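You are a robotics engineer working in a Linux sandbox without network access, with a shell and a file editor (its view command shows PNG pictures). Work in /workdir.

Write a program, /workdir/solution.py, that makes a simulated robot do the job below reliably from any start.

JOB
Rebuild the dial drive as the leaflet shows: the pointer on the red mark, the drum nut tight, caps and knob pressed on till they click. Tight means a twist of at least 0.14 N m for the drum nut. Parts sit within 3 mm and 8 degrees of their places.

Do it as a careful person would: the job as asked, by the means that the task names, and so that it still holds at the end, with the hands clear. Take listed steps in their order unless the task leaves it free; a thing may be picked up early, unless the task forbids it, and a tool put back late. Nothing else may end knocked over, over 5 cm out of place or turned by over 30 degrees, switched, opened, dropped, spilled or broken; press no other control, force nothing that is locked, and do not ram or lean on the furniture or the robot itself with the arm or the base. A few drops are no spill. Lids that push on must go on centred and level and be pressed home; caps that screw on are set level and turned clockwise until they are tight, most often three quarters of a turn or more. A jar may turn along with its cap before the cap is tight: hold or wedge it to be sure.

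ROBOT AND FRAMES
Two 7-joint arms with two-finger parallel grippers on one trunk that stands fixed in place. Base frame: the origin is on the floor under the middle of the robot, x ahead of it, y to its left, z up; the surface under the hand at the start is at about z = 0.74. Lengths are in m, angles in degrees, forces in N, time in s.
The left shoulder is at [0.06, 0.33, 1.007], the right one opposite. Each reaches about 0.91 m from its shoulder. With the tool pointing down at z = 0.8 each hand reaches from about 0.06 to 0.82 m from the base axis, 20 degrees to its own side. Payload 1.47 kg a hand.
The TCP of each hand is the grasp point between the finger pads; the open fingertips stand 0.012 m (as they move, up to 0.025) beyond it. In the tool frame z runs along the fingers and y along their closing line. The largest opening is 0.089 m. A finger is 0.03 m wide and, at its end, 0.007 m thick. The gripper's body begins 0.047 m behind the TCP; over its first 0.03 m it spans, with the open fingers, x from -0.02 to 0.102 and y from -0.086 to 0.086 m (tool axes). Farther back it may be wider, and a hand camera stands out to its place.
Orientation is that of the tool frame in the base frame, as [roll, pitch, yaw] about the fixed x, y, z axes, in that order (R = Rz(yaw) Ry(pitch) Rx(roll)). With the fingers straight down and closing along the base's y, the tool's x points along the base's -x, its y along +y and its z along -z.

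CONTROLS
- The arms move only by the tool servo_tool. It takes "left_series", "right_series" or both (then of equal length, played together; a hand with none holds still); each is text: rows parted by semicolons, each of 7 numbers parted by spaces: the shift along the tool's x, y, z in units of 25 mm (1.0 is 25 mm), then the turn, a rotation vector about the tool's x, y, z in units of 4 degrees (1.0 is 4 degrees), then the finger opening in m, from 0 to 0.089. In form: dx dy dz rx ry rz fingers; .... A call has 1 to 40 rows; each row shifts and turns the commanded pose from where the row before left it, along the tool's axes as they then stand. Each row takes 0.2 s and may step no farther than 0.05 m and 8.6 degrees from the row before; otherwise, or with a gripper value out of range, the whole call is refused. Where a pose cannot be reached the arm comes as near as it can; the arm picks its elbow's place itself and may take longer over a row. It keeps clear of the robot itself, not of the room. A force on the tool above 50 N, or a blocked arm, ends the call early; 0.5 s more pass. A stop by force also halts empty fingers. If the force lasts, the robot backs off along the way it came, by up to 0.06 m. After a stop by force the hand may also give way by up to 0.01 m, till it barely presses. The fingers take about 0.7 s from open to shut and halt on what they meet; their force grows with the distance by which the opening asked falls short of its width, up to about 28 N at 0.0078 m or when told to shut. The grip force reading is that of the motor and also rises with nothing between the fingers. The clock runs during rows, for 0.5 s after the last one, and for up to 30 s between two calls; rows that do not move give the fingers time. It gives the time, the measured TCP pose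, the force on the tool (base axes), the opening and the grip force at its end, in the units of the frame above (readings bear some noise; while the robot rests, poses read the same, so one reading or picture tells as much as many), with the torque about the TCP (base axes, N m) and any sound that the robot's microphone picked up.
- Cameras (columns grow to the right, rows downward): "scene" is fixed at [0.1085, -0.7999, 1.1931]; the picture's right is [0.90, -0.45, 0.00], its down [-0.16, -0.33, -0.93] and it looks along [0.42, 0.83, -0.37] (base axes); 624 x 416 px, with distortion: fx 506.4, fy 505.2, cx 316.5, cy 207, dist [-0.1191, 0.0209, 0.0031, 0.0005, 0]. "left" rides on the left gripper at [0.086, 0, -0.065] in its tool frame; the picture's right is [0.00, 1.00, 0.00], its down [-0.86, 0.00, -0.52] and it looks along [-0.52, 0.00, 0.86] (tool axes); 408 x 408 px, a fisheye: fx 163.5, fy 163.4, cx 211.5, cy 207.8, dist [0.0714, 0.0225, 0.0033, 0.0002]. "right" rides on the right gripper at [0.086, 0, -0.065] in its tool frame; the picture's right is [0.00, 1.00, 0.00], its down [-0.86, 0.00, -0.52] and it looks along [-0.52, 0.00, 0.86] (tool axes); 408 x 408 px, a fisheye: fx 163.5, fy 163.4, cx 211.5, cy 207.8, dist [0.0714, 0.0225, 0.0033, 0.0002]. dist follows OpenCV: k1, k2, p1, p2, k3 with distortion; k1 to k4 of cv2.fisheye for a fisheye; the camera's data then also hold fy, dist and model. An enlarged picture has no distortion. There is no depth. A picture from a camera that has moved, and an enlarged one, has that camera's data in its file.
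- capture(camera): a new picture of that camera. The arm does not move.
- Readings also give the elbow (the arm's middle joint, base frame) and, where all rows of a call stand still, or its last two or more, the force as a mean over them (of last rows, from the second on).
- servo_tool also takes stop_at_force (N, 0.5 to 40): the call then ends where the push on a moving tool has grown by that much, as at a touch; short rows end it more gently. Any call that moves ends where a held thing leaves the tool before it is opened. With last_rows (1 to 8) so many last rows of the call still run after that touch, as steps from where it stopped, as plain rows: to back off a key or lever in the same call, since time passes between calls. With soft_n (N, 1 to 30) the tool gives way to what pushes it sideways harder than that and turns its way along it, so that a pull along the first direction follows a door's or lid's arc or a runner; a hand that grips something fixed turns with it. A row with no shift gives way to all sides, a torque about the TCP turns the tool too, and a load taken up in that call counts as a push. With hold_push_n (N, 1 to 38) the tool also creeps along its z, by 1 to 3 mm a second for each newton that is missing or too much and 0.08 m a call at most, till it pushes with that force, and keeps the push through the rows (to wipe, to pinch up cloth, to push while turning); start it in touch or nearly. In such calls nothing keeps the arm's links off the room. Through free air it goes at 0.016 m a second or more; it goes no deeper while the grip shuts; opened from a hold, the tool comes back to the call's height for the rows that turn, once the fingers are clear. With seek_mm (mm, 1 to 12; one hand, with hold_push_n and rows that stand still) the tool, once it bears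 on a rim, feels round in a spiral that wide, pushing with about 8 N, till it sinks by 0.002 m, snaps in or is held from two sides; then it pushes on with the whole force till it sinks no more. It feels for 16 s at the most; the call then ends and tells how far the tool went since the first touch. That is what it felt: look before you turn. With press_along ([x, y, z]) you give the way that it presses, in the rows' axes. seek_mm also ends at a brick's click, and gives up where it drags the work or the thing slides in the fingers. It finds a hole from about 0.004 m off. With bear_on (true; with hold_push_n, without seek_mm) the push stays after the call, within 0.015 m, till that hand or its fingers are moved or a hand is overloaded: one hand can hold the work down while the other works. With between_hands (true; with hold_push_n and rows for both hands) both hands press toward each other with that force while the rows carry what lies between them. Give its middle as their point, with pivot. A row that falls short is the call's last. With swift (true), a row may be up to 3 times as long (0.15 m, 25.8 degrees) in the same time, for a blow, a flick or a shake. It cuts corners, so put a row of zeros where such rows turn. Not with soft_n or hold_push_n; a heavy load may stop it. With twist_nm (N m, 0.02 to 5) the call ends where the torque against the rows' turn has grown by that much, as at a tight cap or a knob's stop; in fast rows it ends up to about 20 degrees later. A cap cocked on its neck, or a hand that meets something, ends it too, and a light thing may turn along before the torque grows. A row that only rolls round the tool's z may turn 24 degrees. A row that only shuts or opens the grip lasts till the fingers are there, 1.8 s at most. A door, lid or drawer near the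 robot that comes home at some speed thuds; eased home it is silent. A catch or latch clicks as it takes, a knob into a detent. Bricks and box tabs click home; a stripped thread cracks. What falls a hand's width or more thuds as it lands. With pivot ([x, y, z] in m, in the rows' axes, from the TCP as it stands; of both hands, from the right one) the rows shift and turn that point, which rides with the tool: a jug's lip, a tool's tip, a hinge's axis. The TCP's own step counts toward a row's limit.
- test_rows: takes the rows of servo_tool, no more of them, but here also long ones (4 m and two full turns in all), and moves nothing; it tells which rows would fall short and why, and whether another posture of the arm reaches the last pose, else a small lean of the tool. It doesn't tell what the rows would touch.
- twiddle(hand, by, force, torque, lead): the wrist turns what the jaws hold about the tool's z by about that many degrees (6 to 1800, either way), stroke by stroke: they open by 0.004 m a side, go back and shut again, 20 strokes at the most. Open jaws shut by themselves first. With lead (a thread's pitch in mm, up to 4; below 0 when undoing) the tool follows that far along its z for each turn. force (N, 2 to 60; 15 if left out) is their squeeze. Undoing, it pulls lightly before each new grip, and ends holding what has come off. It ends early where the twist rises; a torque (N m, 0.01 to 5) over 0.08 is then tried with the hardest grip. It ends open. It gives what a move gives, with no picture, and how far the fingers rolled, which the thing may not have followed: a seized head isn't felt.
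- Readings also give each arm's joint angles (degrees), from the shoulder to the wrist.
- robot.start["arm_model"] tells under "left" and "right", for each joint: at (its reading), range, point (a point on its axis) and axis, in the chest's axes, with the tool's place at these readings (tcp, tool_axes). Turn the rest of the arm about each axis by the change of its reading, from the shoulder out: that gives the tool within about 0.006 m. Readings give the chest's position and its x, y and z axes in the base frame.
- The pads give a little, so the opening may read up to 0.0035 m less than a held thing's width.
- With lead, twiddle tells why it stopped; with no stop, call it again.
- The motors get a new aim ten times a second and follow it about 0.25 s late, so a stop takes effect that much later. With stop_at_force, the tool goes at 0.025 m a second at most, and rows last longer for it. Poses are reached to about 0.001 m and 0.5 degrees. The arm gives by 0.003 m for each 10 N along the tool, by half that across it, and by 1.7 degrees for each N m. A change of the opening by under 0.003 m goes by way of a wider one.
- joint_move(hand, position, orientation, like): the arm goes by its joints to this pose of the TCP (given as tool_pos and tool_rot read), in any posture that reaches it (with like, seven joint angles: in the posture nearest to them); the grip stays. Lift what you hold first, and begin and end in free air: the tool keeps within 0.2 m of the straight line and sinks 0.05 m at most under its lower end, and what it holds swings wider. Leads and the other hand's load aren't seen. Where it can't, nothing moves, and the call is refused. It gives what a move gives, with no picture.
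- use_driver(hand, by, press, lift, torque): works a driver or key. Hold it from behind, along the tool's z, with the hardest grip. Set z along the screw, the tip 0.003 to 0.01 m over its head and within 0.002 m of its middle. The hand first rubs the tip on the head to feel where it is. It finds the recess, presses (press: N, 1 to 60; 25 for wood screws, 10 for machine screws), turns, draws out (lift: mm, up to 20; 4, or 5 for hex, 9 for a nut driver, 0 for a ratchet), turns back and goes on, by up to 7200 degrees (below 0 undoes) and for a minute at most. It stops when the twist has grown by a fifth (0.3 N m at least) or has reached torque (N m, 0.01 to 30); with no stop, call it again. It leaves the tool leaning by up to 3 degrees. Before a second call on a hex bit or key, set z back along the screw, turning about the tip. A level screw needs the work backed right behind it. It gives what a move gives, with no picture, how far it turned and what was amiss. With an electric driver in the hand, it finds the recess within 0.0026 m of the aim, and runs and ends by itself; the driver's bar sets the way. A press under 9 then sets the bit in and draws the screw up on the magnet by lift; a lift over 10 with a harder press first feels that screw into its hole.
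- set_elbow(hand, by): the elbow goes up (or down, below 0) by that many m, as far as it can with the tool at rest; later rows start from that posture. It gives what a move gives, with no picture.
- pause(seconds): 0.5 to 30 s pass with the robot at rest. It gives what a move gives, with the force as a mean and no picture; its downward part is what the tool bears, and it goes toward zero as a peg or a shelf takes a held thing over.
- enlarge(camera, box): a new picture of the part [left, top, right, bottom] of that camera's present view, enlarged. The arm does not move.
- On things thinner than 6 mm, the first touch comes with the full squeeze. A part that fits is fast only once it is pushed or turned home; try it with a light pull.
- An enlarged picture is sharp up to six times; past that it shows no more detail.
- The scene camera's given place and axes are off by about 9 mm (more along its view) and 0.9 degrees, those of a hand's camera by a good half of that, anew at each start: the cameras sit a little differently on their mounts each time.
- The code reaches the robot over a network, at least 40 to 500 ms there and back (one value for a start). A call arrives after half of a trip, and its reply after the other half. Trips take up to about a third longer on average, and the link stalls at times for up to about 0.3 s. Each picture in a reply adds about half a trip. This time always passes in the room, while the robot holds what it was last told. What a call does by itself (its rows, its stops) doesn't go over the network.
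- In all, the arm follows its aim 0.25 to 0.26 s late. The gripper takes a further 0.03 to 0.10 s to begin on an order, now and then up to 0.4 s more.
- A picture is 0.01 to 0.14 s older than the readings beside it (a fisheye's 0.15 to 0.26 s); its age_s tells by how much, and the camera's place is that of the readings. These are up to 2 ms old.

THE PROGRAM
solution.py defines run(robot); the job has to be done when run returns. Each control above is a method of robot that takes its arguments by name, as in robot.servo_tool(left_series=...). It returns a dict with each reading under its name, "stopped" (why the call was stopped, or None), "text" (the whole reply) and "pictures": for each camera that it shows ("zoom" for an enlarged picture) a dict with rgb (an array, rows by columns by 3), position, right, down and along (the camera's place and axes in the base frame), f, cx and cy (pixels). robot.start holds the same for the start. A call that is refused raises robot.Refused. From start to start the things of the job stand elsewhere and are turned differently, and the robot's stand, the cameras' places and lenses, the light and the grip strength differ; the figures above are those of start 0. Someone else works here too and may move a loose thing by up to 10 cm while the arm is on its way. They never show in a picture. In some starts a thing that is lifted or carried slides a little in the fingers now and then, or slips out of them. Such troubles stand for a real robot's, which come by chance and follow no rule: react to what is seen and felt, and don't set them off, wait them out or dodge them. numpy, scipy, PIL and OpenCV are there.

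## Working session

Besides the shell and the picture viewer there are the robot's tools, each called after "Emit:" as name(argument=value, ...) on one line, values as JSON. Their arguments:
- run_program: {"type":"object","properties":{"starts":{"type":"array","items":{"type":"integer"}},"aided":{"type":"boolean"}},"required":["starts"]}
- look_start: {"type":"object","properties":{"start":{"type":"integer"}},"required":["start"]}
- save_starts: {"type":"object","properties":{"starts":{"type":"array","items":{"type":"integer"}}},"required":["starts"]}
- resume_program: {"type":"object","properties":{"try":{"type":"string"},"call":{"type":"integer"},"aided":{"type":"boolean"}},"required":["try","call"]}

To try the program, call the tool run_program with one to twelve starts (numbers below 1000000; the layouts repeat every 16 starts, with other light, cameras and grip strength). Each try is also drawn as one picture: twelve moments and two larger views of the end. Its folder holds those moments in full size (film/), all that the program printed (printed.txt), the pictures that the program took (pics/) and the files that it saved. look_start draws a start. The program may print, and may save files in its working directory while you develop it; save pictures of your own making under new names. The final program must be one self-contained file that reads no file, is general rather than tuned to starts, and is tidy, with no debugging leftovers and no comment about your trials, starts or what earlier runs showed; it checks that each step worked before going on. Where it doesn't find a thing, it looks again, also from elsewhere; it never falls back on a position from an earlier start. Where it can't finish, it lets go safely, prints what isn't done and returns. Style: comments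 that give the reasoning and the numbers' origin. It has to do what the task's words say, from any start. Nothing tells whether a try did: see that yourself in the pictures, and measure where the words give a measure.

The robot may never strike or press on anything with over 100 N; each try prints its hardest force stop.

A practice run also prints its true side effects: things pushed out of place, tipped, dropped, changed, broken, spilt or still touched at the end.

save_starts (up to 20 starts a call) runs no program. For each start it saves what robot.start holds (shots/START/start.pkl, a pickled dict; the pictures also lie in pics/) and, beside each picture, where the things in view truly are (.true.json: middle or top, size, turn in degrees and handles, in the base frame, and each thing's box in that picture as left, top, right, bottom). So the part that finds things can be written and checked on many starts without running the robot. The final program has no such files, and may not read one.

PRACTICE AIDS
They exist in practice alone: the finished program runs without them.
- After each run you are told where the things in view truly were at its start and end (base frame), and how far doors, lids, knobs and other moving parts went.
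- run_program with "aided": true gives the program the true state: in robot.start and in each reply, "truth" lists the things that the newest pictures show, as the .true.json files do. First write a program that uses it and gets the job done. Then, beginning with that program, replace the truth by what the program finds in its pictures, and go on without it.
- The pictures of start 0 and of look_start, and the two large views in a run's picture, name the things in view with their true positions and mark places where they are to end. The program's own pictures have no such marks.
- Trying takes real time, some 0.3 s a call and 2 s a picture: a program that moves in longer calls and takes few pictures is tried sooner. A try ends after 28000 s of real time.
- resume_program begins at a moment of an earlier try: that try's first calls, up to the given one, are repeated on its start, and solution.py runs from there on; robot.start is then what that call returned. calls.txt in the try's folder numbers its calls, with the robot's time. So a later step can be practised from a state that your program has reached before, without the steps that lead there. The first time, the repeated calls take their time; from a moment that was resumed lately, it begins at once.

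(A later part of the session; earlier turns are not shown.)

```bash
            for change, back in itertools.product(range(-80, 121, 20), (0, 0.04)):
                frames = candidate.frames_to_see(point, distance + back, roll + change, lean)
                cost = terrain.cost(candidate, frames, (OPEN,)) + 0.3 * np.arange(len(frames))
                for view in unlike:
                    cost += 20 * np.maximum(-(frames @ CAMERA)[:, :3, 2] @ unit(view.eye - point) - 0.8, 0)
                options.append((cost.min() + handicap + abs(change) / 40 + back / 0.04, candidate, frames[cost.argmin()]))
        cost, arm, frame = min(options, key=lambda option: option[0])
        if cost == np.inf:
            raise Trouble(f"no camera gets a view of {np.round(point, 3)}")
        if not arm.load:
            arm.gap_asked = OPEN
        self.go(arm, frame)
        return arm.look(point, radius)

    def get_bearings(self):
        """Find the chassis and the board from high up, then calibrate both cameras on the dial."""
        views = []
        for ahead, aside in ((0.48, 0.17), (0.38, 0.2), (0.56, 0.2)):
            for arm in self.arms:
                point = (ahead, arm.sign * aside - 0.04, 1.06)
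                arm.reset_posture(hand_frame(point, arm.yaw_for(point, 30)))
            views += [arm.look((ahead + 0.09, arm.pose[1, 3] - arm.sign * 0.03, TABLE_Z), 0.28) for arm in self.arms]
            middle = (0.57, -0.05, TABLE_Z + BOARD_THICK + PLATE_THICK)
            score, chassis = max((search_dial(view, middle, 0.3, range(0, 360, 6), 4 * MM) for view in views[-2:]),
                                 key=lambda found: found[0])
            if score > 0.45:  # the chassis scores 0.55 to 0.7, other things about 0.25
                break
        else:
            raise Trouble("the chassis is nowhere to be seen")
        self.bench, sightings = Bench(chassis, find_board(views, chassis)), []
        for arm in self.arms:
            count = 0
            for roll, lean in ((25, 8), (25, -18), (90, 0), (150, 0), (60, 0), (120, -15), (200, 0)):
                view = self.see(apply(chassis, DIAL_MIDDLE), 0.21, 0.1, roll, lean, arm)
                found = find_dial(view, chassis, 0.03)
                if found:
                    sightings.append((view, found[1]))
                    chassis = self.bench.chassis = calibrate(chassis if sightings[1:] else found[0], sightings)[0]
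                    count += 1
                if count == 4:
                    break
            if count < 3:
                raise Trouble(f"the {arm.side} camera does not make out the dial")
        marks = [find_red_mark(view, chassis) for view, _ in sightings]
        if not any(mark is not None for mark in marks):
            raise Trouble("the red mark is not to be seen")
        self.red_mark = np.median([mark for mark in marks if mark is not None])
        self.bench.board = find_board(views, chassis)

    def survey(self):
        """Look over the board and a strip round it for the parts that are still missing.  Each new survey
        looks from other sides, and every second one farther afield."""
        reach = (0.15, 0.265) if self.surveys % 2 == 0 else (0.2, 0.31)
        near_roll, far_roll = ((90, 30), (140, 70), (50, 110))[self.surveys % 3]
        self.surveys += 1
        views = []
        for arm in sorted(self.arms, key=lambda arm: arm not in self.out):
            for column, rows in ((1, (-1, 0, 1)), (1 / 3, (1, 0, -1))):
                for row in rows:
                    point = apply(self.bench.board, (row * reach[0], arm.sign * column * reach[1], 0))
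                    views.append(self.see(point, 0.29, 0.125, near_roll if row < 0 else far_roll, -10, arm))
        self.bench.board = refine_board(self.bench.board, views)
        self.bench.take_stock(views, +self.missing)

    def replace(self, thing, seen):
        self.bench.loose = [other for other in self.bench.loose if other is not thing] + [seen] * bool(seen)

    def inspect(self, thing):
        """Look at a part closely, from two sides unless it plainly lies flat.  Returns it, or None if it is not there."""
        kind, point, others = thing.shape, thing.middle, self.bench.things(thing)
        views = []
        for _ in range(2):
            views.append(self.see(point, 0.17, kind.radius + 0.025, unlike=views))
            evidence, seen = self.bench.recognise(kind, views, point, 0.018, 6, others)
            if seen.flat and evidence > 0.68:
                break
        else:
            for rival in +self.missing:
                rival_evidence, rival_seen = self.bench.recognise(rival, views, point, 0.018, 4, others)
                if rival_evidence > evidence + 0.08:
                    evidence, seen = rival_evidence, rival_seen
        seen.views = views
        if evidence < 0.42 or seen.overlap(others[2:]) > 0.15:
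            seen = None
        self.replace(thing, seen)
        return seen if seen and seen.shape is kind else None

    def find(self, kind, seat):
        """A loose part of this kind.  Of several, it takes the one whose side of the board suits the seat."""
        for surveys in range(4):
            if surveys:
                self.survey()
            while True:
                things = [thing for thing in self.bench.loose if thing.shape is kind]
                leads = [thing for thing in self.bench.leads if thing.shape is kind]
                if not things and not leads:
                    break
                thing = min(things, key=lambda thing: thing.middle[1]) if things else leads[0]
                if not things:
                    self.bench.leads.remove(thing)
                elif thing.views or thing.flat and tilt(thing.pose) < 1:
                    return thing
                thing = self.inspect(thing)
                if thing:
                    return thing
        raise GiveUp(f"no {kind.name} is to be found")

    def relocate_chassis(self):
        for roll in (30, 100):
            view = self.see(self.bench.chassis[:3, 3], 0.36, 0.24, roll, -10)
            _, guess = search_dial(view, self.bench.chassis[:3, 3], 0.13, range(0, 360, 6), 4 * MM)
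            self.bench.move_chassis(guess)
            view = self.see(apply(guess, DIAL_MIDDLE), 0.21, 0.1, roll)
            found = find_dial(view, guess, 0.02, self.bench.fitted)
            if found:
                self.bench.move_chassis(place_chassis(view, *found))
                return
        raise Trouble("the chassis is not where it was, and cannot be found")

    def check_chassis(self, arm, point):
        """Make sure by the dial that the chassis still stands where it did, to within 0.7 mm at this point."""
        chassis = self.bench.chassis
        along = np.clip(apply(inv(chassis), point)[0], -0.04, 0.04)
        view = arm.look(apply(chassis, DIAL_MIDDLE + (along, 0, 0)), 0.075)
        things = self.bench.fitted + [Thing(arm.load.shape, arm.pose @ arm.load.pose)]
        if (dial_marks_in_sight(view, chassis, things) & DIAL_TICKS).sum() < 14:
            return False
        match = lock_on_dial(view, chassis, things, ends=0)
        if not match:
            raise ChassisMoved("the dial is not where it was")
        frame = place_chassis(view, chassis, match)
        if np.linalg.norm(apply(frame @ inv(chassis), point) - point) > 0.9 * MM:
            self.bench.move_chassis(frame)
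        return True

    def check_load(self, arm):
        """See how the part sits in the fingers now.  The pads centre it and square it up, so it can only have
        slid or pitched between them, and it slides downward rather than sideways."""
        kind, expected = arm.load.shape, Thing(arm.load.shape, arm.pose @ arm.load.pose)
        view = arm.look(expected.middle, kind.radius + 0.012)
        closing = arm.pose[:3, 1]
        level = unit(np.cross(closing, UP))
        down = np.cross(closing, level)
        freedom = np.array([np.r_[level, 0, 0, 0], np.r_[down, 0, 0, 0], np.r_[0, 0, 0, closing]])
        rated = []
        for slide, pitch in itertools.product((0, 3, 6, 9, -3), (0, -12, 12)):
            start = shift(*expected.middle + slide * MM * down) @ turn(closing, pitch) @ shift(*-expected.middle)
            seen = fit(Thing(kind, start @ expected.pose), [view], (), freedom, stay=(0.3, 0, 0))
            rated.append((seen.evidence([view]) - 0.002 * abs(pitch), seen))
        evidence, seen = max(rated, key=lambda item: item[0])
        if evidence < 0.3:
            raise Trouble(f"the {kind.name} is not to be seen in the fingers")
        arm.load = Thing(kind, inv(arm.pose) @ seen.pose)

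    def check_seat(self, view, kind, seat):
        """The part on its seat as the picture shows it, or None.  A post leaves it free to rise, and little else."""
        others = [thing for thing in self.bench.fitted if np.linalg.norm(thing.pose[:2, 3] - seat[:2, 3]) > MM
                  or thing.pose[2, 3] > seat[2, 3] + MM] + [Thing(FITTINGS, self.bench.chassis)]
        freedom, stay = (FREE[:3], (20, 20, 0)) if kind.round else (FREE, 0)
        tried = [fit(Thing(kind, shift(z=rise * MM) @ seat), [view], others, freedom, stay=stay) for rise in (0, 3, 6, 9)]
        seen = max(tried, key=lambda thing: thing.evidence([view], others))
        return seen if seen.evidence([view], others) > 0.4 else None


# ---------------------------------------------------------------- fitting the parts

# The leaflet's steps 2 to 6: the part, its post, and the height of its underside above the plate in mm.
def steps_of_leaflet(chassis):
    axles = sorted(AXLES, key=lambda post: apply(chassis, post.foot)[1])
    return ([(PULLEY, axle, 6) for axle in axles] + [(CAP, axle, 15) for axle in axles] + [(POINTER, None, 2.5)]
            + [(FLYWHEEL, DRIVE_SHAFT, 4), (DRUM, DRUM_SHAFT, 6), (KNOB, DRIVE_SHAFT, 18), (NUT, DRUM_SHAFT, 26)])


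HOVER = 12 * MM  # more than a part can slide and still be held
THREAD = 6 * MM  # how far above its seat the nut meets the thread


class Fitter(Observer):
    def seat(self, step):
        _, post, height = step
        foot = post.foot if post else np.array([self.red_mark, RAIL_Y, 0])
        return self.bench.chassis @ shift(*foot + height * MM * UP)

    def resting_places(self, terrain, kind):
        spots = terrain.free_spots(kind.radius + 8 * MM, self.arms, 4)
        if not spots:
            raise GiveUp(f"there is no room on the board for the {kind.name}")
        return resting_poses(kind, spots)

    def plan(self, thing, seat):
        """How to take the part, and whether it can go straight to its seat or is better put down once more."""
        kind, terrain, arms = thing.shape, Terrain(self.bench, thing), self.choice_of_arms()
        direct = plan_move(terrain, arms, thing, spun(kind, seat))
        if direct.cost < 4:
            return direct, True
        poses, costs = self.resting_places(terrain, kind)
        relay = plan_move(terrain, arms, thing, poses, costs)
        onward = plan_move(terrain, arms, Thing(kind, poses[0]), spun(kind, seat))
        if min(direct.cost, relay.cost) == np.inf:
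            self.replace(thing, None)
            raise Trouble(f"the fingers find no way to take the {kind.name}")
        return (direct, True) if direct.cost < relay.cost + onward.cost else (relay, False)

    def pick(self, thing, seat):
        """Take the part.  Returns the arm, and whether the grip suits the seat."""
        kind = thing.shape
        for _ in range(3):
            plan, direct = self.plan(thing, seat)
            arm, hand = plan.arm, plan.start @ plan.grip
            arm.gap_asked = plan.width + SPARE + 0.02  # wide enough to see all of the part
            top = apply(thing.pose, kind.sample)[:, 2].max()
            tips = apply(hand, hand_points(plan.width)[0])[:, 2].min()
            self.go(arm, shift(z=max(0.03, top + 0.015 - tips)) @ hand)
            # Someone may have moved it meanwhile, so the last look comes from just above.
            view, others = arm.look(thing.middle, kind.radius + 0.02), self.bench.things(thing)
            views = [view] if thing.flat else thing.views + [view]
            _, seen = self.bench.recognise(kind, views, thing.middle, 0.012, 4, others)
            if seen.evidence([view], others) < (0.5 if seen.flat else 0.35):
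                self.replace(thing, None)
                raise Trouble(f"the {kind.name} is not where it was")
            seen.views, before = views, thing
            self.replace(thing, seen)
            thing = seen
            if seen.flat != before.flat or seen.turn_from(before) > 12:
                thing = self.inspect(seen)
                if not thing:
                    raise Trouble(f"the {kind.name} does not lie as it seemed to")
                continue
            start = aligned(kind, seen.pose, plan.start)
            hand = start @ plan.grip
            if np.isfinite(Terrain(self.bench, thing).cost(arm, hand[None], (plan.width, plan.width + SPARE))[0]):
                break
        else:
            raise Trouble(f"no grip on the {kind.name} holds up at a closer look")
        self.bench.failed.append(hand)
        arm.gap_asked = plan.width + SPARE
        above = shift(z=top + 5 * MM - tips) @ hand
        arm.line(shift(z=arm.aim[2, 3] - above[2, 3]) @ above)
        arm.line(above, hold=2)
        arm.home_in(above, 0.7 * MM)
        if arm.line(hand, 0.004, stop_at_force=6) and arm.pose[2, 3] > hand[2, 3] + 1.2 * MM:
            raise Trouble(f"a finger met something beside the {kind.name}")
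        arm.home_in(hand, 0.7 * MM)
        arm.fingers(0)
        if not -3.5 * MM < arm.gap - plan.width < 1.5 * MM:  # the pads give by up to 3.5 mm
            raise Trouble(f"the fingers closed to {arm.gap / MM:.1f} mm on the {kind.name}")
        self.bench.failed.pop()
        self.replace(thing, None)
        arm.width = plan.width
        arm.load = Thing(kind, shift(*(inv(arm.pose) @ hand)[:3, 3] * (1, 0, 1)) @ inv(plan.grip))
        return arm, direct

    def carry(self, arm, poses, extra, height):
        """Bring the load to this height above the best of the poses.  Returns that pose, or None if none suits."""
        cost, pose = best_poses(Terrain(self.bench), arm, poses, extra, arm.width, inv(arm.load.pose)[None])
        if cost[0] == np.inf:
            return None
        self.go(arm, shift(z=height) @ pose[0] @ inv(arm.load.pose))
        self.still_holding(arm)
        return pose[0]

    def still_holding(self, arm):
        if arm.gap < arm.width - 4 * MM:
            name, arm.load = arm.load.shape.name, None
            raise Trouble(f"the {name} slipped out of the fingers")

    def lower(self, arm, hand, force):
        """Down until the load bears with this force; where it binds sideways, give way and go on.
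        Returns how far the hand is still above its goal."""
        arm.rest()
        weight = arm.force
        for _ in range(4):
            arm.line(shift(z=hand[2, 3] - 4 * MM - arm.aim[2, 3]) @ arm.aim, 0.002, stop_at_force=force)
            sideways = (arm.force - weight) * (1, 1, 0)
            if arm.pose[2, 3] < hand[2, 3] + 1.6 * MM or np.linalg.norm(sideways) < 1.5:
                break
            arm.line(shift(*0.15 * MM * sideways) @ arm.aim, hold=1)  # the arm gives 0.15 mm a newton across the tool
        return arm.pose[2, 3] - hand[2, 3]

    def let_go(self, arm):
        """Open, and rise until the fingers are clear of the part."""
        top = apply(arm.pose @ arm.load.pose, arm.load.shape.sample)[:, 2].max()
        arm.fingers(arm.width + SPARE)
        arm.load = None
        tips = apply(arm.pose, hand_points(arm.width)[0])[:, 2].min()
        arm.line(shift(z=max(0.0, top - tips) + 0.012) @ arm.aim, 0.008)

    def set_down(self, arm):
        """Put the load down on a free spot of the board, as upright as the grip allows."""
        kind = arm.load.shape
        for _ in range(2):
            poses, costs = self.resting_places(Terrain(self.bench), kind)
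            pose = self.carry(arm, poses, costs, HOVER)
            before = arm.load
            if pose is not None:
                self.check_load(arm)
                if apart(before.pose, arm.load.pose)[1] < 6:
                    break
        else:  # just as it hangs
            held = arm.pose @ arm.load.pose
            lowest = apply(held, kind.surface)[:, 2].min()
            pose = shift(*(poses[0] - held)[:2, 3], self.bench.board[2, 3] - lowest) @ held
            self.go(arm, shift(z=3 * HOVER) @ pose @ inv(arm.load.pose))
        self.lower(arm, pose @ inv(arm.load.pose), 3)
        self.let_go(arm)
        thing = self.bench.laid_flat(Thing(kind, pose))
        thing.flat = tilt(pose) < 1
        self.bench.loose.append(thing)

    def insert(self, arm, step):
        """Put the load on its post or on the rail, and press it home if it is one that clicks."""
        kind, post, height = step
        entry = (post.top if post else RAIL_HEIGHT) - height * MM  # how far it slides on
        if self.carry(arm, spun(kind, self.seat(step)), 0.0, entry + HOVER) is None:
            return False
        for attempt in range(4):
            self.check_load(arm)
            self.check_chassis(arm, self.seat(step)[:3, 3])
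            seat = aligned(kind, self.seat(step), arm.pose @ arm.load.pose)
            hand = seat @ inv(arm.load.pose)
            if Terrain(self.bench).cost(arm, hand[None], (arm.width, arm.width + SPARE))[0] == np.inf:
                if self.carry(arm, spun(kind, seat), 0.0, entry + HOVER) is None:
                    return False
                continue
            above = shift(z=entry + 3 * MM) @ hand
            arm.line(shift(z=HOVER - 3 * MM) @ above)
            arm.line(above, 0.004, stop_at_force=5)
            arm.home_in(above, 0.35 * MM)
            arm.heard = ""
            left = self.lower(arm, hand, 5)
            if left > entry - 3 * MM and attempt:
                arm.play([], hold=2, hold_push_n=8, seek_mm=4, press_along=(-arm.pose[2, :3]).tolist())
                arm.aim = arm.pose
                left = self.lower(arm, hand, 5)
            self.still_holding(arm)
            if left < entry - 3 * MM:
                break
            arm.line(shift(z=HOVER) @ arm.aim, 0.005, hold=1)
        else:
            raise Trouble(f"the {kind.name} does not go on")
        for force in (14, 24) if kind in (CAP, KNOB) else ():
            if not clicked(arm):  # the arm gives 0.3 mm a newton along the tool
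                arm.line(shift(z=-2 * MM - 0.3 * MM * force) @ arm.aim, 0.001, stop_at_force=force)
        self.let_go(arm)
        return True

    def best_frame(self, frames_for, gap):
        """The arm and hand frame that suit best, of those that the function offers each arm."""
        terrain, options = Terrain(self.bench), []
        for arm, handicap in self.choice_of_arms():
            frames = np.array(frames_for(arm))
            cost = terrain.cost(arm, shift(z=0.02) @ frames, (gap,)) + handicap
            options.append((cost.min(), arm, frames[cost.argmin()]))
        cost, arm, frame = min(options, key=lambda option: option[0])
        if cost == np.inf:
            raise GiveUp("neither arm reaches the chassis there")
        return arm, frame

    def press(self, thing):
        """Press on a cap or the knob with the shut fingers: with their middle, or at a lean with their low corner."""
        top = apply(thing.pose, thing.shape.height * UP)
        arm, hand = self.best_frame(lambda arm: [
            hand_frame(top, arm.yaw_for(top, roll), lean) @ shift(-0.014 * bool(lean), 0, -fingertip(0))
            for lean in (0, 10, 20) for roll in (30, 60, 90)], 0.0)
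        arm.gap_asked = 0.0
        self.go(arm, shift(z=0.012) @ hand)
        arm.home_in(shift(z=0.012) @ hand, 0.7 * MM)
        arm.heard = ""
        self.lower(arm, shift(z=-4 * MM) @ hand, 4)
        for force in (18, 32):
            if not clicked(arm):
                arm.line(shift(z=-2 * MM - 0.3 * MM * force) @ arm.aim, 0.001, stop_at_force=force)
        arm.line(shift(z=0.025) @ arm.aim, 0.008)
        arm.fingers(0.05)
        return arm

    def tighten(self, step, nut):
        """Screw the nut down.  The thread's pitch is 1 mm; 0.2 N m leaves a margin over the 0.14 asked for."""
        for _ in range(7):
            seat = self.seat(step)
            # The fingertips stay 2.5 mm above the knurl's lower edge, well clear of the drum's hub.
            point = np.r_[seat[:2, 3], nut.pose[2, 3] + 6.5 * MM + fingertip(0.022)]
            arm, hand = self.best_frame(lambda arm: [hand_frame(point, arm.yaw_for(point, 50))], 0.034)
            arm.gap_asked = 0.034
            self.go(arm, shift(z=0.015) @ hand)
            arm.home_in(shift(z=0.015) @ hand, 0.7 * MM)
            if arm.line(hand, 0.004, stop_at_force=6):
                raise Trouble("a finger met something beside the nut")
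            arm.home_in(hand, 0.35 * MM)
            reply = arm.note(arm.robot.twiddle(hand=arm.side, by=1800, force=20, torque=0.2, lead=1.0))
            arm.aim = arm.pose
            arm.line(shift(z=0.02) @ arm.aim, 0.008)
            nut = self.check_seat(arm.look(apply(seat, NUT.middle), 0.035), NUT, seat)
            if not nut:
                raise Trouble("the nut has come off its shaft")
            if "torque" in (reply["stopped"] or "") and nut.pose[2, 3] < seat[2, 3] + MM:
                return
        raise GiveUp("the nut does not screw down")

    def finish(self, arm, step):
        """Check the part that was just let go, and press or screw it home."""
        kind, seat = step[0], self.seat(step)
        for attempt in range(3):
            heard = clicked(arm)
            seen = self.check_seat(arm.look(apply(seat, kind.middle), kind.radius + 0.02), kind, seat)
            if not seen:
                seen = self.check_seat(self.see(apply(seat, kind.middle), 0.17, kind.radius + 0.02, 90), kind, seat)
            if not seen:
                raise Trouble(f"the {kind.name} is not on its seat")
            distance, angle = apart(seen.pose, seat)
            if kind is NUT:
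                return self.tighten(step, seen)
            if distance < 1.8 * MM and angle < 5 and (heard or attempt or kind not in (CAP, KNOB)):
                return
            if attempt < 2:
                arm = self.press(seen)
        raise Trouble(f"the {kind.name} sits {distance / MM:.1f} mm off its seat")

    def recover(self):
        """Get the hands free and clear, and see how things stand now."""
        for arm in list(self.out):
            if arm.load and arm.gap > arm.width - 4 * MM:
                self.set_down(arm)
            arm.load = None
            arm.fingers(max(arm.gap + SPARE, arm.gap_asked))
            arm.line(shift(z=0.03) @ arm.aim, 0.01)
        self.relocate_chassis()

    def do(self, step):
        kind, upset = step[0], False
        for _ in range(12):
            try:
                if upset:
                    self.recover()
                    seat = self.seat(step)
                    view = self.see(apply(seat, kind.middle), 0.17, kind.radius + 0.02)
                    if self.check_seat(view, kind, seat):
                        view.arm.heard = ""
                        self.finish(view.arm, step)
                        break
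                    self.survey()
                    upset = False
                arm, direct = self.pick(self.find(kind, self.seat(step)), self.seat(step))
                if direct and self.insert(arm, step):
                    self.finish(arm, step)
                    break
                self.set_down(arm)
            except Trouble as trouble:
                print(f"{kind.name}: {trouble}; looking again")
                upset = True
        else:
            raise GiveUp(f"the {kind.name} could not be fitted")
        self.bench.fitted.append(Thing(kind, self.seat(step)))
        self.missing[kind] -= 1


def clicked(arm):
    return "snap" in arm.heard or "click" in arm.heard


def run(robot):
    fitter = Fitter(robot)
    fitter.get_bearings()
    fitter.survey()
    for step in steps_of_leaflet(fitter.bench.chassis):
        fitter.do(step)
    for arm in list(fitter.out):
        fitter.park(arm)
EOF
python3 - <<'EOF'
s=open('/workdir/dev/src/10_core.py').read()
s=s.replace('''    """A step did not work out; the message says which and how."""
''','''    """A move did not work out, but another try may; the message says which and how."""


class ChassisMoved(Trouble):
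    pass


class GiveUp(Exception):
    """The job cannot go on."""
''')
open('/workdir/dev/src/10_core.py','w').write(s)
s=open('/workdir/dev/src/20_arm.py').read()
s=s.replace('''        self.load = None  # what the fingers hold, as a Thing in the tool frame
''','''        self.load, self.width = None, 0.0  # what the fingers hold, as a Thing in the tool frame, and its width
''')
open('/workdir/dev/src/20_arm.py','w').write(s)
EOF
cat > d_log.py <<'EOF'

# ---- dev logging
import pickle, time, traceback
np.set_printoptions(precision=2,suppress=True,linewidth=200)
LOG=[]; TAG=['']; F=[None]; CLOCK=[0.]
def say(*a): open('log.txt','a').write(f"{CLOCK[0]:6.1f} "+' '.join(str(x) for x in a)+'\n')
def keep(tag,v,**k):
    LOG.append(dict(tag=tag,side=v.arm.side,hand=v.hand,gap=v.gap,mount=v.arm.mount.copy(),t=CLOCK[0],truth=v.truth,pic=dict(rgb=v.rgb,f=v.f,cx=v.middle[0],cy=v.middle[1],position=v.given[:3,3],right=v.given[:3,0],down=v.given[:3,1],along=v.given[:3,2]),**k))
class Spy:
    def __init__(s,r): s.r=r; s.start=r.start; s.Refused=r.Refused; s.last={}; s.n=0
    def __getattr__(s,n):
        f=getattr(s.r,n)
        def g(**k):
            r=f(**k); s.last=r; s.n+=1; CLOCK[0]=r.get('clock',CLOCK[0])
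            side='left' if 'left_series' in k else 'right' if 'right_series' in k else k.get('hand')
            o={a:b for a,b in k.items() if 'series' not in a and a not in('hand','position','orientation','like')}
            if side and (o or r.get('stopped') or r.get('heard')): say(f'      #{s.n}',n,side[0],o,'z%.1f'%(r[side+'_tool_pos'][2]*1000),'F',r[side+'_wrist_force'],'gap',r[side+'_finger_gap'],(r.get('stopped') or '')[:90],r.get('heard') or '',r.get('fingers rolled',''))
            return r
        return g
def tell(x):
    if isinstance(x,Thing): return f"<{getattr(x.shape,'name','?')} {(x.middle*1000).round(1)} t{tilt(x.pose):.0f}{'F' if x.flat else ''}>"
    if isinstance(x,Plan): return 'NOPLAN' if x.arm is None else f"Plan {x.cost:.1f}{x.arm.side[0]} w{x.width*1000:.0f} a{180-tilt(x.grip):.0f} h{180-tilt(x.start@x.grip):.0f} r{x.arm.posture(x.start@x.grip)[2]:.0f} x{apply(inv(x.grip),(0,0,.007))[0]*1000:.0f}"
    if isinstance(x,tuple): return '('+' '.join(map(tell,x))+')'
    if isinstance(x,Arm): return x.side[0]
    if isinstance(x,(float,np.floating)): return f'{x:.4g}'
    if isinstance(x,(Kind,Post)): return x.name
    if isinstance(x,np.ndarray): return str((x[:3,3]*1000).round(1)) if x.shape==(4,4) else ''
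    return str(x) if x is None or isinstance(x,(bool,int,str)) else ''
def watch(cls,name,pre=None,post=None):
    f=getattr(cls,name)
    def g(s,*a,**k):
        TAG.append(name); st=pre(s,*a) if pre else None
        try: r=f(s,*a,**k)
        except Exception as e: say('  '*(len(TAG)-2)+name,'RAISED',repr(e)[:200]); raise
        finally: TAG.pop()
        say('  '*(len(TAG)-1)+name,*[tell(x) for x in a[:2]],'->',tell(r),post(s,st,r,*a) if post else '')
        return r
    setattr(cls,name,g)
_look=Arm.look
def look(a,p,r):
    v=_look(a,p,r); v.truth=a.robot.last.get('truth'); b=F[0].bench
    keep(TAG[-1],v,point=np.array(p),load=a.load and (a.load.shape.name,a.load.pose),chassis=b and b.chassis,call=a.robot.n); return v
Arm.look=look
watch(Observer,'get_bearings',post=lambda s,*a:f"ch {tell(s.bench.chassis)} {heading(s.bench.chassis[:3,0]):.1f} mark {s.red_mark*1000:.1f} "+str([(a.mount[:3,3]*1000).round(1) for a in s.arms]))
watch(Observer,'survey',post=lambda s,*a:f"board {tell(s.bench.board)} "+' '.join(map(tell,s.bench.loose))+' LEADS %d'%len(s.bench.leads))
for n in('inspect','relocate_chassis'): watch(Observer,n)
watch(Observer,'check_seat',post=lambda s,st,r,v,k,seat:r and f"off {((r.pose-seat)[:3,3]*1000).round(1)} ang {apart(r.pose,seat)[1]:.1f} ev {r.evidence([v]):.2f}")
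watch(Observer,'check_load',pre=lambda s,a:a.load,post=lambda s,st,r,a:f"moved {((a.load.middle-st.middle)*1000).round(1)} pitch {apart(a.load.pose,st.pose)[1]:.1f}")
_pc=place_chassis
def place_chassis(v,ch,m):
    r=_pc(v,ch,m); say('      chassis seen',((r-ch)[:2,3]*1000).round(2),'%.2f'%wrap(heading(r[:3,0])-heading(ch[:3,0])),len(m[0])); return r
watch(Observer,'check_chassis')
_rec=Bench.recognise
def rec(s,k,V,*a):
    r=_rec(s,k,V,*a)
    if TAG[-1]!='survey': say('      recognise',len(V),tell(r))
    return r
Bench.recognise=rec
for n in('plan','pick','set_down','insert','press','tighten','finish','recover','do','lower'): watch(Fitter,n)
_Fi=Fitter.__init__
def Fi(s,r): F[0]=s; _Fi(s,r)
Fitter.__init__=Fi
def wrapped(body,robot):
    t0=time.process_time()
    try: body(Spy(robot))
    except BaseException as e: say('EXC',traceback.format_exc()); print('EXC',repr(e))
    b=F[0].bench
    say('END cpu %.0f'%(time.process_time()-t0))
    pickle.dump(dict(log=LOG,things=robot.start.get('truth'),chassis=b and b.chassis,board=b and b.board,mounts={a.side:a.mount for a in F[0].arms}),open('data.pkl','wb'))
_run=run
def run(robot): wrapped(_run,robot)
EOF
cat d_log.py > d_survey.py; cat >> d_survey.py <<'EOF'
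def body(robot):
    f=Fitter(robot); f.get_bearings(); f.survey(); f.survey()
def run(robot): wrapped(body,robot)
EOF
./build.sh d_survey.py; python3 -c "import lib"; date
```

```text
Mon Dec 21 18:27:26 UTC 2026
```

Emit:
run_program(starts=[32,41,46], aided=true)

```text
start 32: the program ran to its end; ended at 184 s after 111 calls; force stops 0; side effects: none; picture: runs/013_start32/film.png
truly, at the start (base frame, m): dial drive chassis middle [0.68, -0.084, 0.781], turned -95.0 degrees; nylon pulley middle [0.622, 0.16, 0.755], turned -165.0 degrees; nylon pulley middle [0.592, 0.114, 0.755], turned 78.0 degrees; nylon pulley middle [0.442, 0.177, 0.744], turned 123.0 degrees; cord drum middle [0.431, -0.326, 0.761], turned 92.0 degrees; zinc flywheel middle [0.557, -0.259, 0.758], turned -84.0 degrees; orange pointer middle [0.498, 0.084, 0.759], turned 96.0 degrees; red axle cap middle [0.452, -0.074, 0.757], turned 106.0 degrees; red axle cap middle [0.459, -0.152, 0.757], turned 121.0 degrees; red axle cap middle [0.605, -0.356, 0.757], turned 109.0 degrees; drum nut middle [0.426, 0.018, 0.757], turned 176.0 degrees; black drive knob middle [0.545, -0.162, 0.761], turned -26.0 degrees; blue t-shirt middle [0.622, 0.338, 0.788]; wash basket middle [0.6, 0.33, 0.765], turned -180.0 degrees; green job board middle [0.585, -0.115, 0.745], turned -90.0 degrees
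truly, at the end (base frame, m): dial drive chassis middle [0.68, -0.084, 0.781], turned -95.0 degrees; nylon pulley middle [0.622, 0.16, 0.755], turned -165.0 degrees; nylon pulley middle [0.592, 0.114, 0.755], turned 78.0 degrees; nylon pulley middle [0.442, 0.177, 0.744], turned 123.0 degrees; cord drum middle [0.431, -0.326, 0.761], turned 92.0 degrees; zinc flywheel middle [0.557, -0.259, 0.758], turned -84.0 degrees; orange pointer middle [0.498, 0.084, 0.759], turned 96.0 degrees; red axle cap middle [0.452, -0.074, 0.757], turned 106.0 degrees; red axle cap middle [0.459, -0.152, 0.757], turned 121.0 degrees; red axle cap middle [0.605, -0.356, 0.757], turned 109.0 degrees; drum nut middle [0.426, 0.018, 0.757], turned 176.0 degrees; black drive knob middle [0.545, -0.162, 0.761], turned -26.0 degrees; green job board middle [0.585, -0.115, 0.745], turned -90.0 degrees; blue t-shirt middle [0.622, 0.338, 0.788]; wash basket middle [0.6, 0.33, 0.765], turned -180.0 degrees; folded blue t-shirt middle [0.584, -0.564, 0.769], turned -89.0 degrees

start 41: the program ran to its end; ended at 175 s after 109 calls; force stops 0; side effects: none; picture: runs/013_start41/film.png
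truly, at the start (base frame, m): dial drive chassis middle [0.558, -0.176, 0.781], turned -62.0 degrees; nylon pulley middle [0.326, -0.038, 0.752], turned 162.0 degrees; nylon pulley middle [0.55, 0.107, 0.755], turned 97.0 degrees; nylon pulley middle [0.568, 0.053, 0.755], turned 77.0 degrees; cord drum middle [0.593, -0.384, 0.761], turned -165.0 degrees; zinc flywheel middle [0.322, -0.383, 0.755], turned 90.0 degrees; orange pointer middle [0.409, -0.006, 0.759], turned -154.0 degrees; red axle cap middle [0.337, -0.105, 0.757], turned 85.0 degrees; red axle cap middle [0.473, 0.073, 0.757], turned 83.0 degrees; red axle cap middle [0.575, 0.008, 0.757], turned -159.0 degrees; drum nut middle [0.352, -0.325, 0.757], turned 0.0 degrees; black drive knob middle [0.293, -0.212, 0.75], turned 27.0 degrees; green job board middle [0.495, -0.161, 0.745], turned -90.0 degrees; blue t-shirt middle [0.522, 0.288, 0.788]; wash basket middle [0.5, 0.28, 0.765], turned -180.0 degrees; dial drive leaflet middle [0.809, -0.166, 0.873], turned -93.0 degrees
truly, at the end (base frame, m): dial drive chassis middle [0.558, -0.176, 0.781], turned -62.0 degrees; nylon pulley middle [0.326, -0.038, 0.752], turned 162.0 degrees; nylon pulley middle [0.55, 0.107, 0.755], turned 97.0 degrees; nylon pulley middle [0.568, 0.053, 0.755], turned 77.0 degrees; cord drum middle [0.593, -0.384, 0.761], turned -165.0 degrees; zinc flywheel middle [0.322, -0.383, 0.755], turned 90.0 degrees; orange pointer middle [0.409, -0.006, 0.759], turned -154.0 degrees; red axle cap middle [0.337, -0.105, 0.757], turned 85.0 degrees; red axle cap middle [0.473, 0.073, 0.757], turned 83.0 degrees; red axle cap middle [0.575, 0.008, 0.757], turned -159.0 degrees; drum nut middle [0.352, -0.325, 0.757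], turned 0.0 degrees; black drive knob middle [0.293, -0.212, 0.75], turned 27.0 degrees; green job board middle [0.495, -0.161, 0.745], turned -90.0 degrees; blue t-shirt middle [0.522, 0.288, 0.788]; wash basket middle [0.5, 0.28, 0.765], turned -180.0 degrees

start 46: the program ran to its end; ended at 189 s after 109 calls; force stops 0; side effects: none; picture: runs/013_start46/film.png
truly, at the start (base frame, m): dial drive chassis middle [0.657, -0.046, 0.781], turned 88.0 degrees; nylon pulley middle [0.516, 0.138, 0.755], turned -176.0 degrees; nylon pulley middle [0.481, 0.027, 0.755], turned 63.0 degrees; nylon pulley middle [0.751, 0.194, 0.755], turned -164.0 degrees; cord drum middle [0.79, 0.102, 0.761], turned -5.0 degrees; zinc flywheel middle [0.62, -0.215, 0.758], turned -90.0 degrees; orange pointer middle [0.445, -0.173, 0.748], turned -79.0 degrees; red axle cap middle [0.635, 0.136, 0.757], turned 77.0 degrees; red axle cap middle [0.667, 0.111, 0.757], turned -35.0 degrees; red axle cap middle [0.53, -0.244, 0.757], turned 41.0 degrees; drum nut middle [0.776, -0.124, 0.757], turned 168.0 degrees; black drive knob middle [0.497, -0.165, 0.761], turned -178.0 degrees; green job board middle [0.635, -0.015, 0.745], turned -90.0 degrees; folded blue t-shirt middle [0.634, -0.464, 0.769], turned -89.0 degrees; folded blue t-shirt middle [0.651, -0.459, 0.749], turned -91.0 degrees; blue t-shirt middle [0.672, 0.438, 0.788]
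truly, at the end (base frame, m): dial drive chassis middle [0.657, -0.046, 0.781], turned 88.0 degrees; nylon pulley middle [0.516, 0.138, 0.755], turned -176.0 degrees; nylon pulley middle [0.481, 0.027, 0.755], turned 63.0 degrees; nylon pulley middle [0.751, 0.194, 0.755], turned -164.0 degrees; cord drum middle [0.79, 0.102, 0.761], turned -5.0 degrees; zinc flywheel middle [0.62, -0.215, 0.758], turned -90.0 degrees; orange pointer middle [0.445, -0.173, 0.748], turned -79.0 degrees; red axle cap middle [0.635, 0.136, 0.757], turned 77.0 degrees; red axle cap middle [0.667, 0.111, 0.757], turned -35.0 degrees; red axle cap middle [0.53, -0.244, 0.757], turned 41.0 degrees; drum nut middle [0.776, -0.124, 0.757], turned 168.0 degrees; black drive knob middle [0.497, -0.165, 0.761], turned -178.0 degrees; green job board middle [0.635, -0.015, 0.745], turned -90.0 degrees; blue t-shirt middle [0.672, 0.438, 0.788]; wash basket middle [0.65, 0.43, 0.765], turned -180.0 degrees
```

```bash
cd /workdir; ls; ls dev dev/src; wc -l dev/src/*.py
```

```text
__pycache__
dev
pics
runs
shots
solution.py
start0
tt.py
dev:
M.pkl
ba.pkl
ba2.pkl
boards.pkl
build.sh
cal.pkl
d_common.py
d_data.py
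d_log.py
d_phys.py
d_survey.py
geo.py
lib.py
lib0.py
mont.py
o0.txt
o1.txt
off.py
posts.pkl
src
t1.py
t10.py
t11.py
t12.py
t13.py
t14.py
t15.py
t16.py
t17.py
t18.py
t19.py
t2.py
t20.py
t21.py
t22.py
t23.py
t24.py
t2lib.py
t3.py
t4.py
t5.py
t6.py
t7.py
t8.py
t9.py

dev/src:
10_core.py
20_arm.py
25_shapes.py
30_view.py
40_chassis.py
50_parts.py
60_bench.py
70_plan.py
80_job.py
  110 dev/src/10_core.py
  181 dev/src/20_arm.py
  110 dev/src/25_shapes.py
  130 dev/src/30_view.py
  188 dev/src/40_chassis.py
  176 dev/src/50_parts.py
  171 dev/src/60_bench.py
  182 dev/src/70_plan.py
  501 dev/src/80_job.py
 1749 total
```

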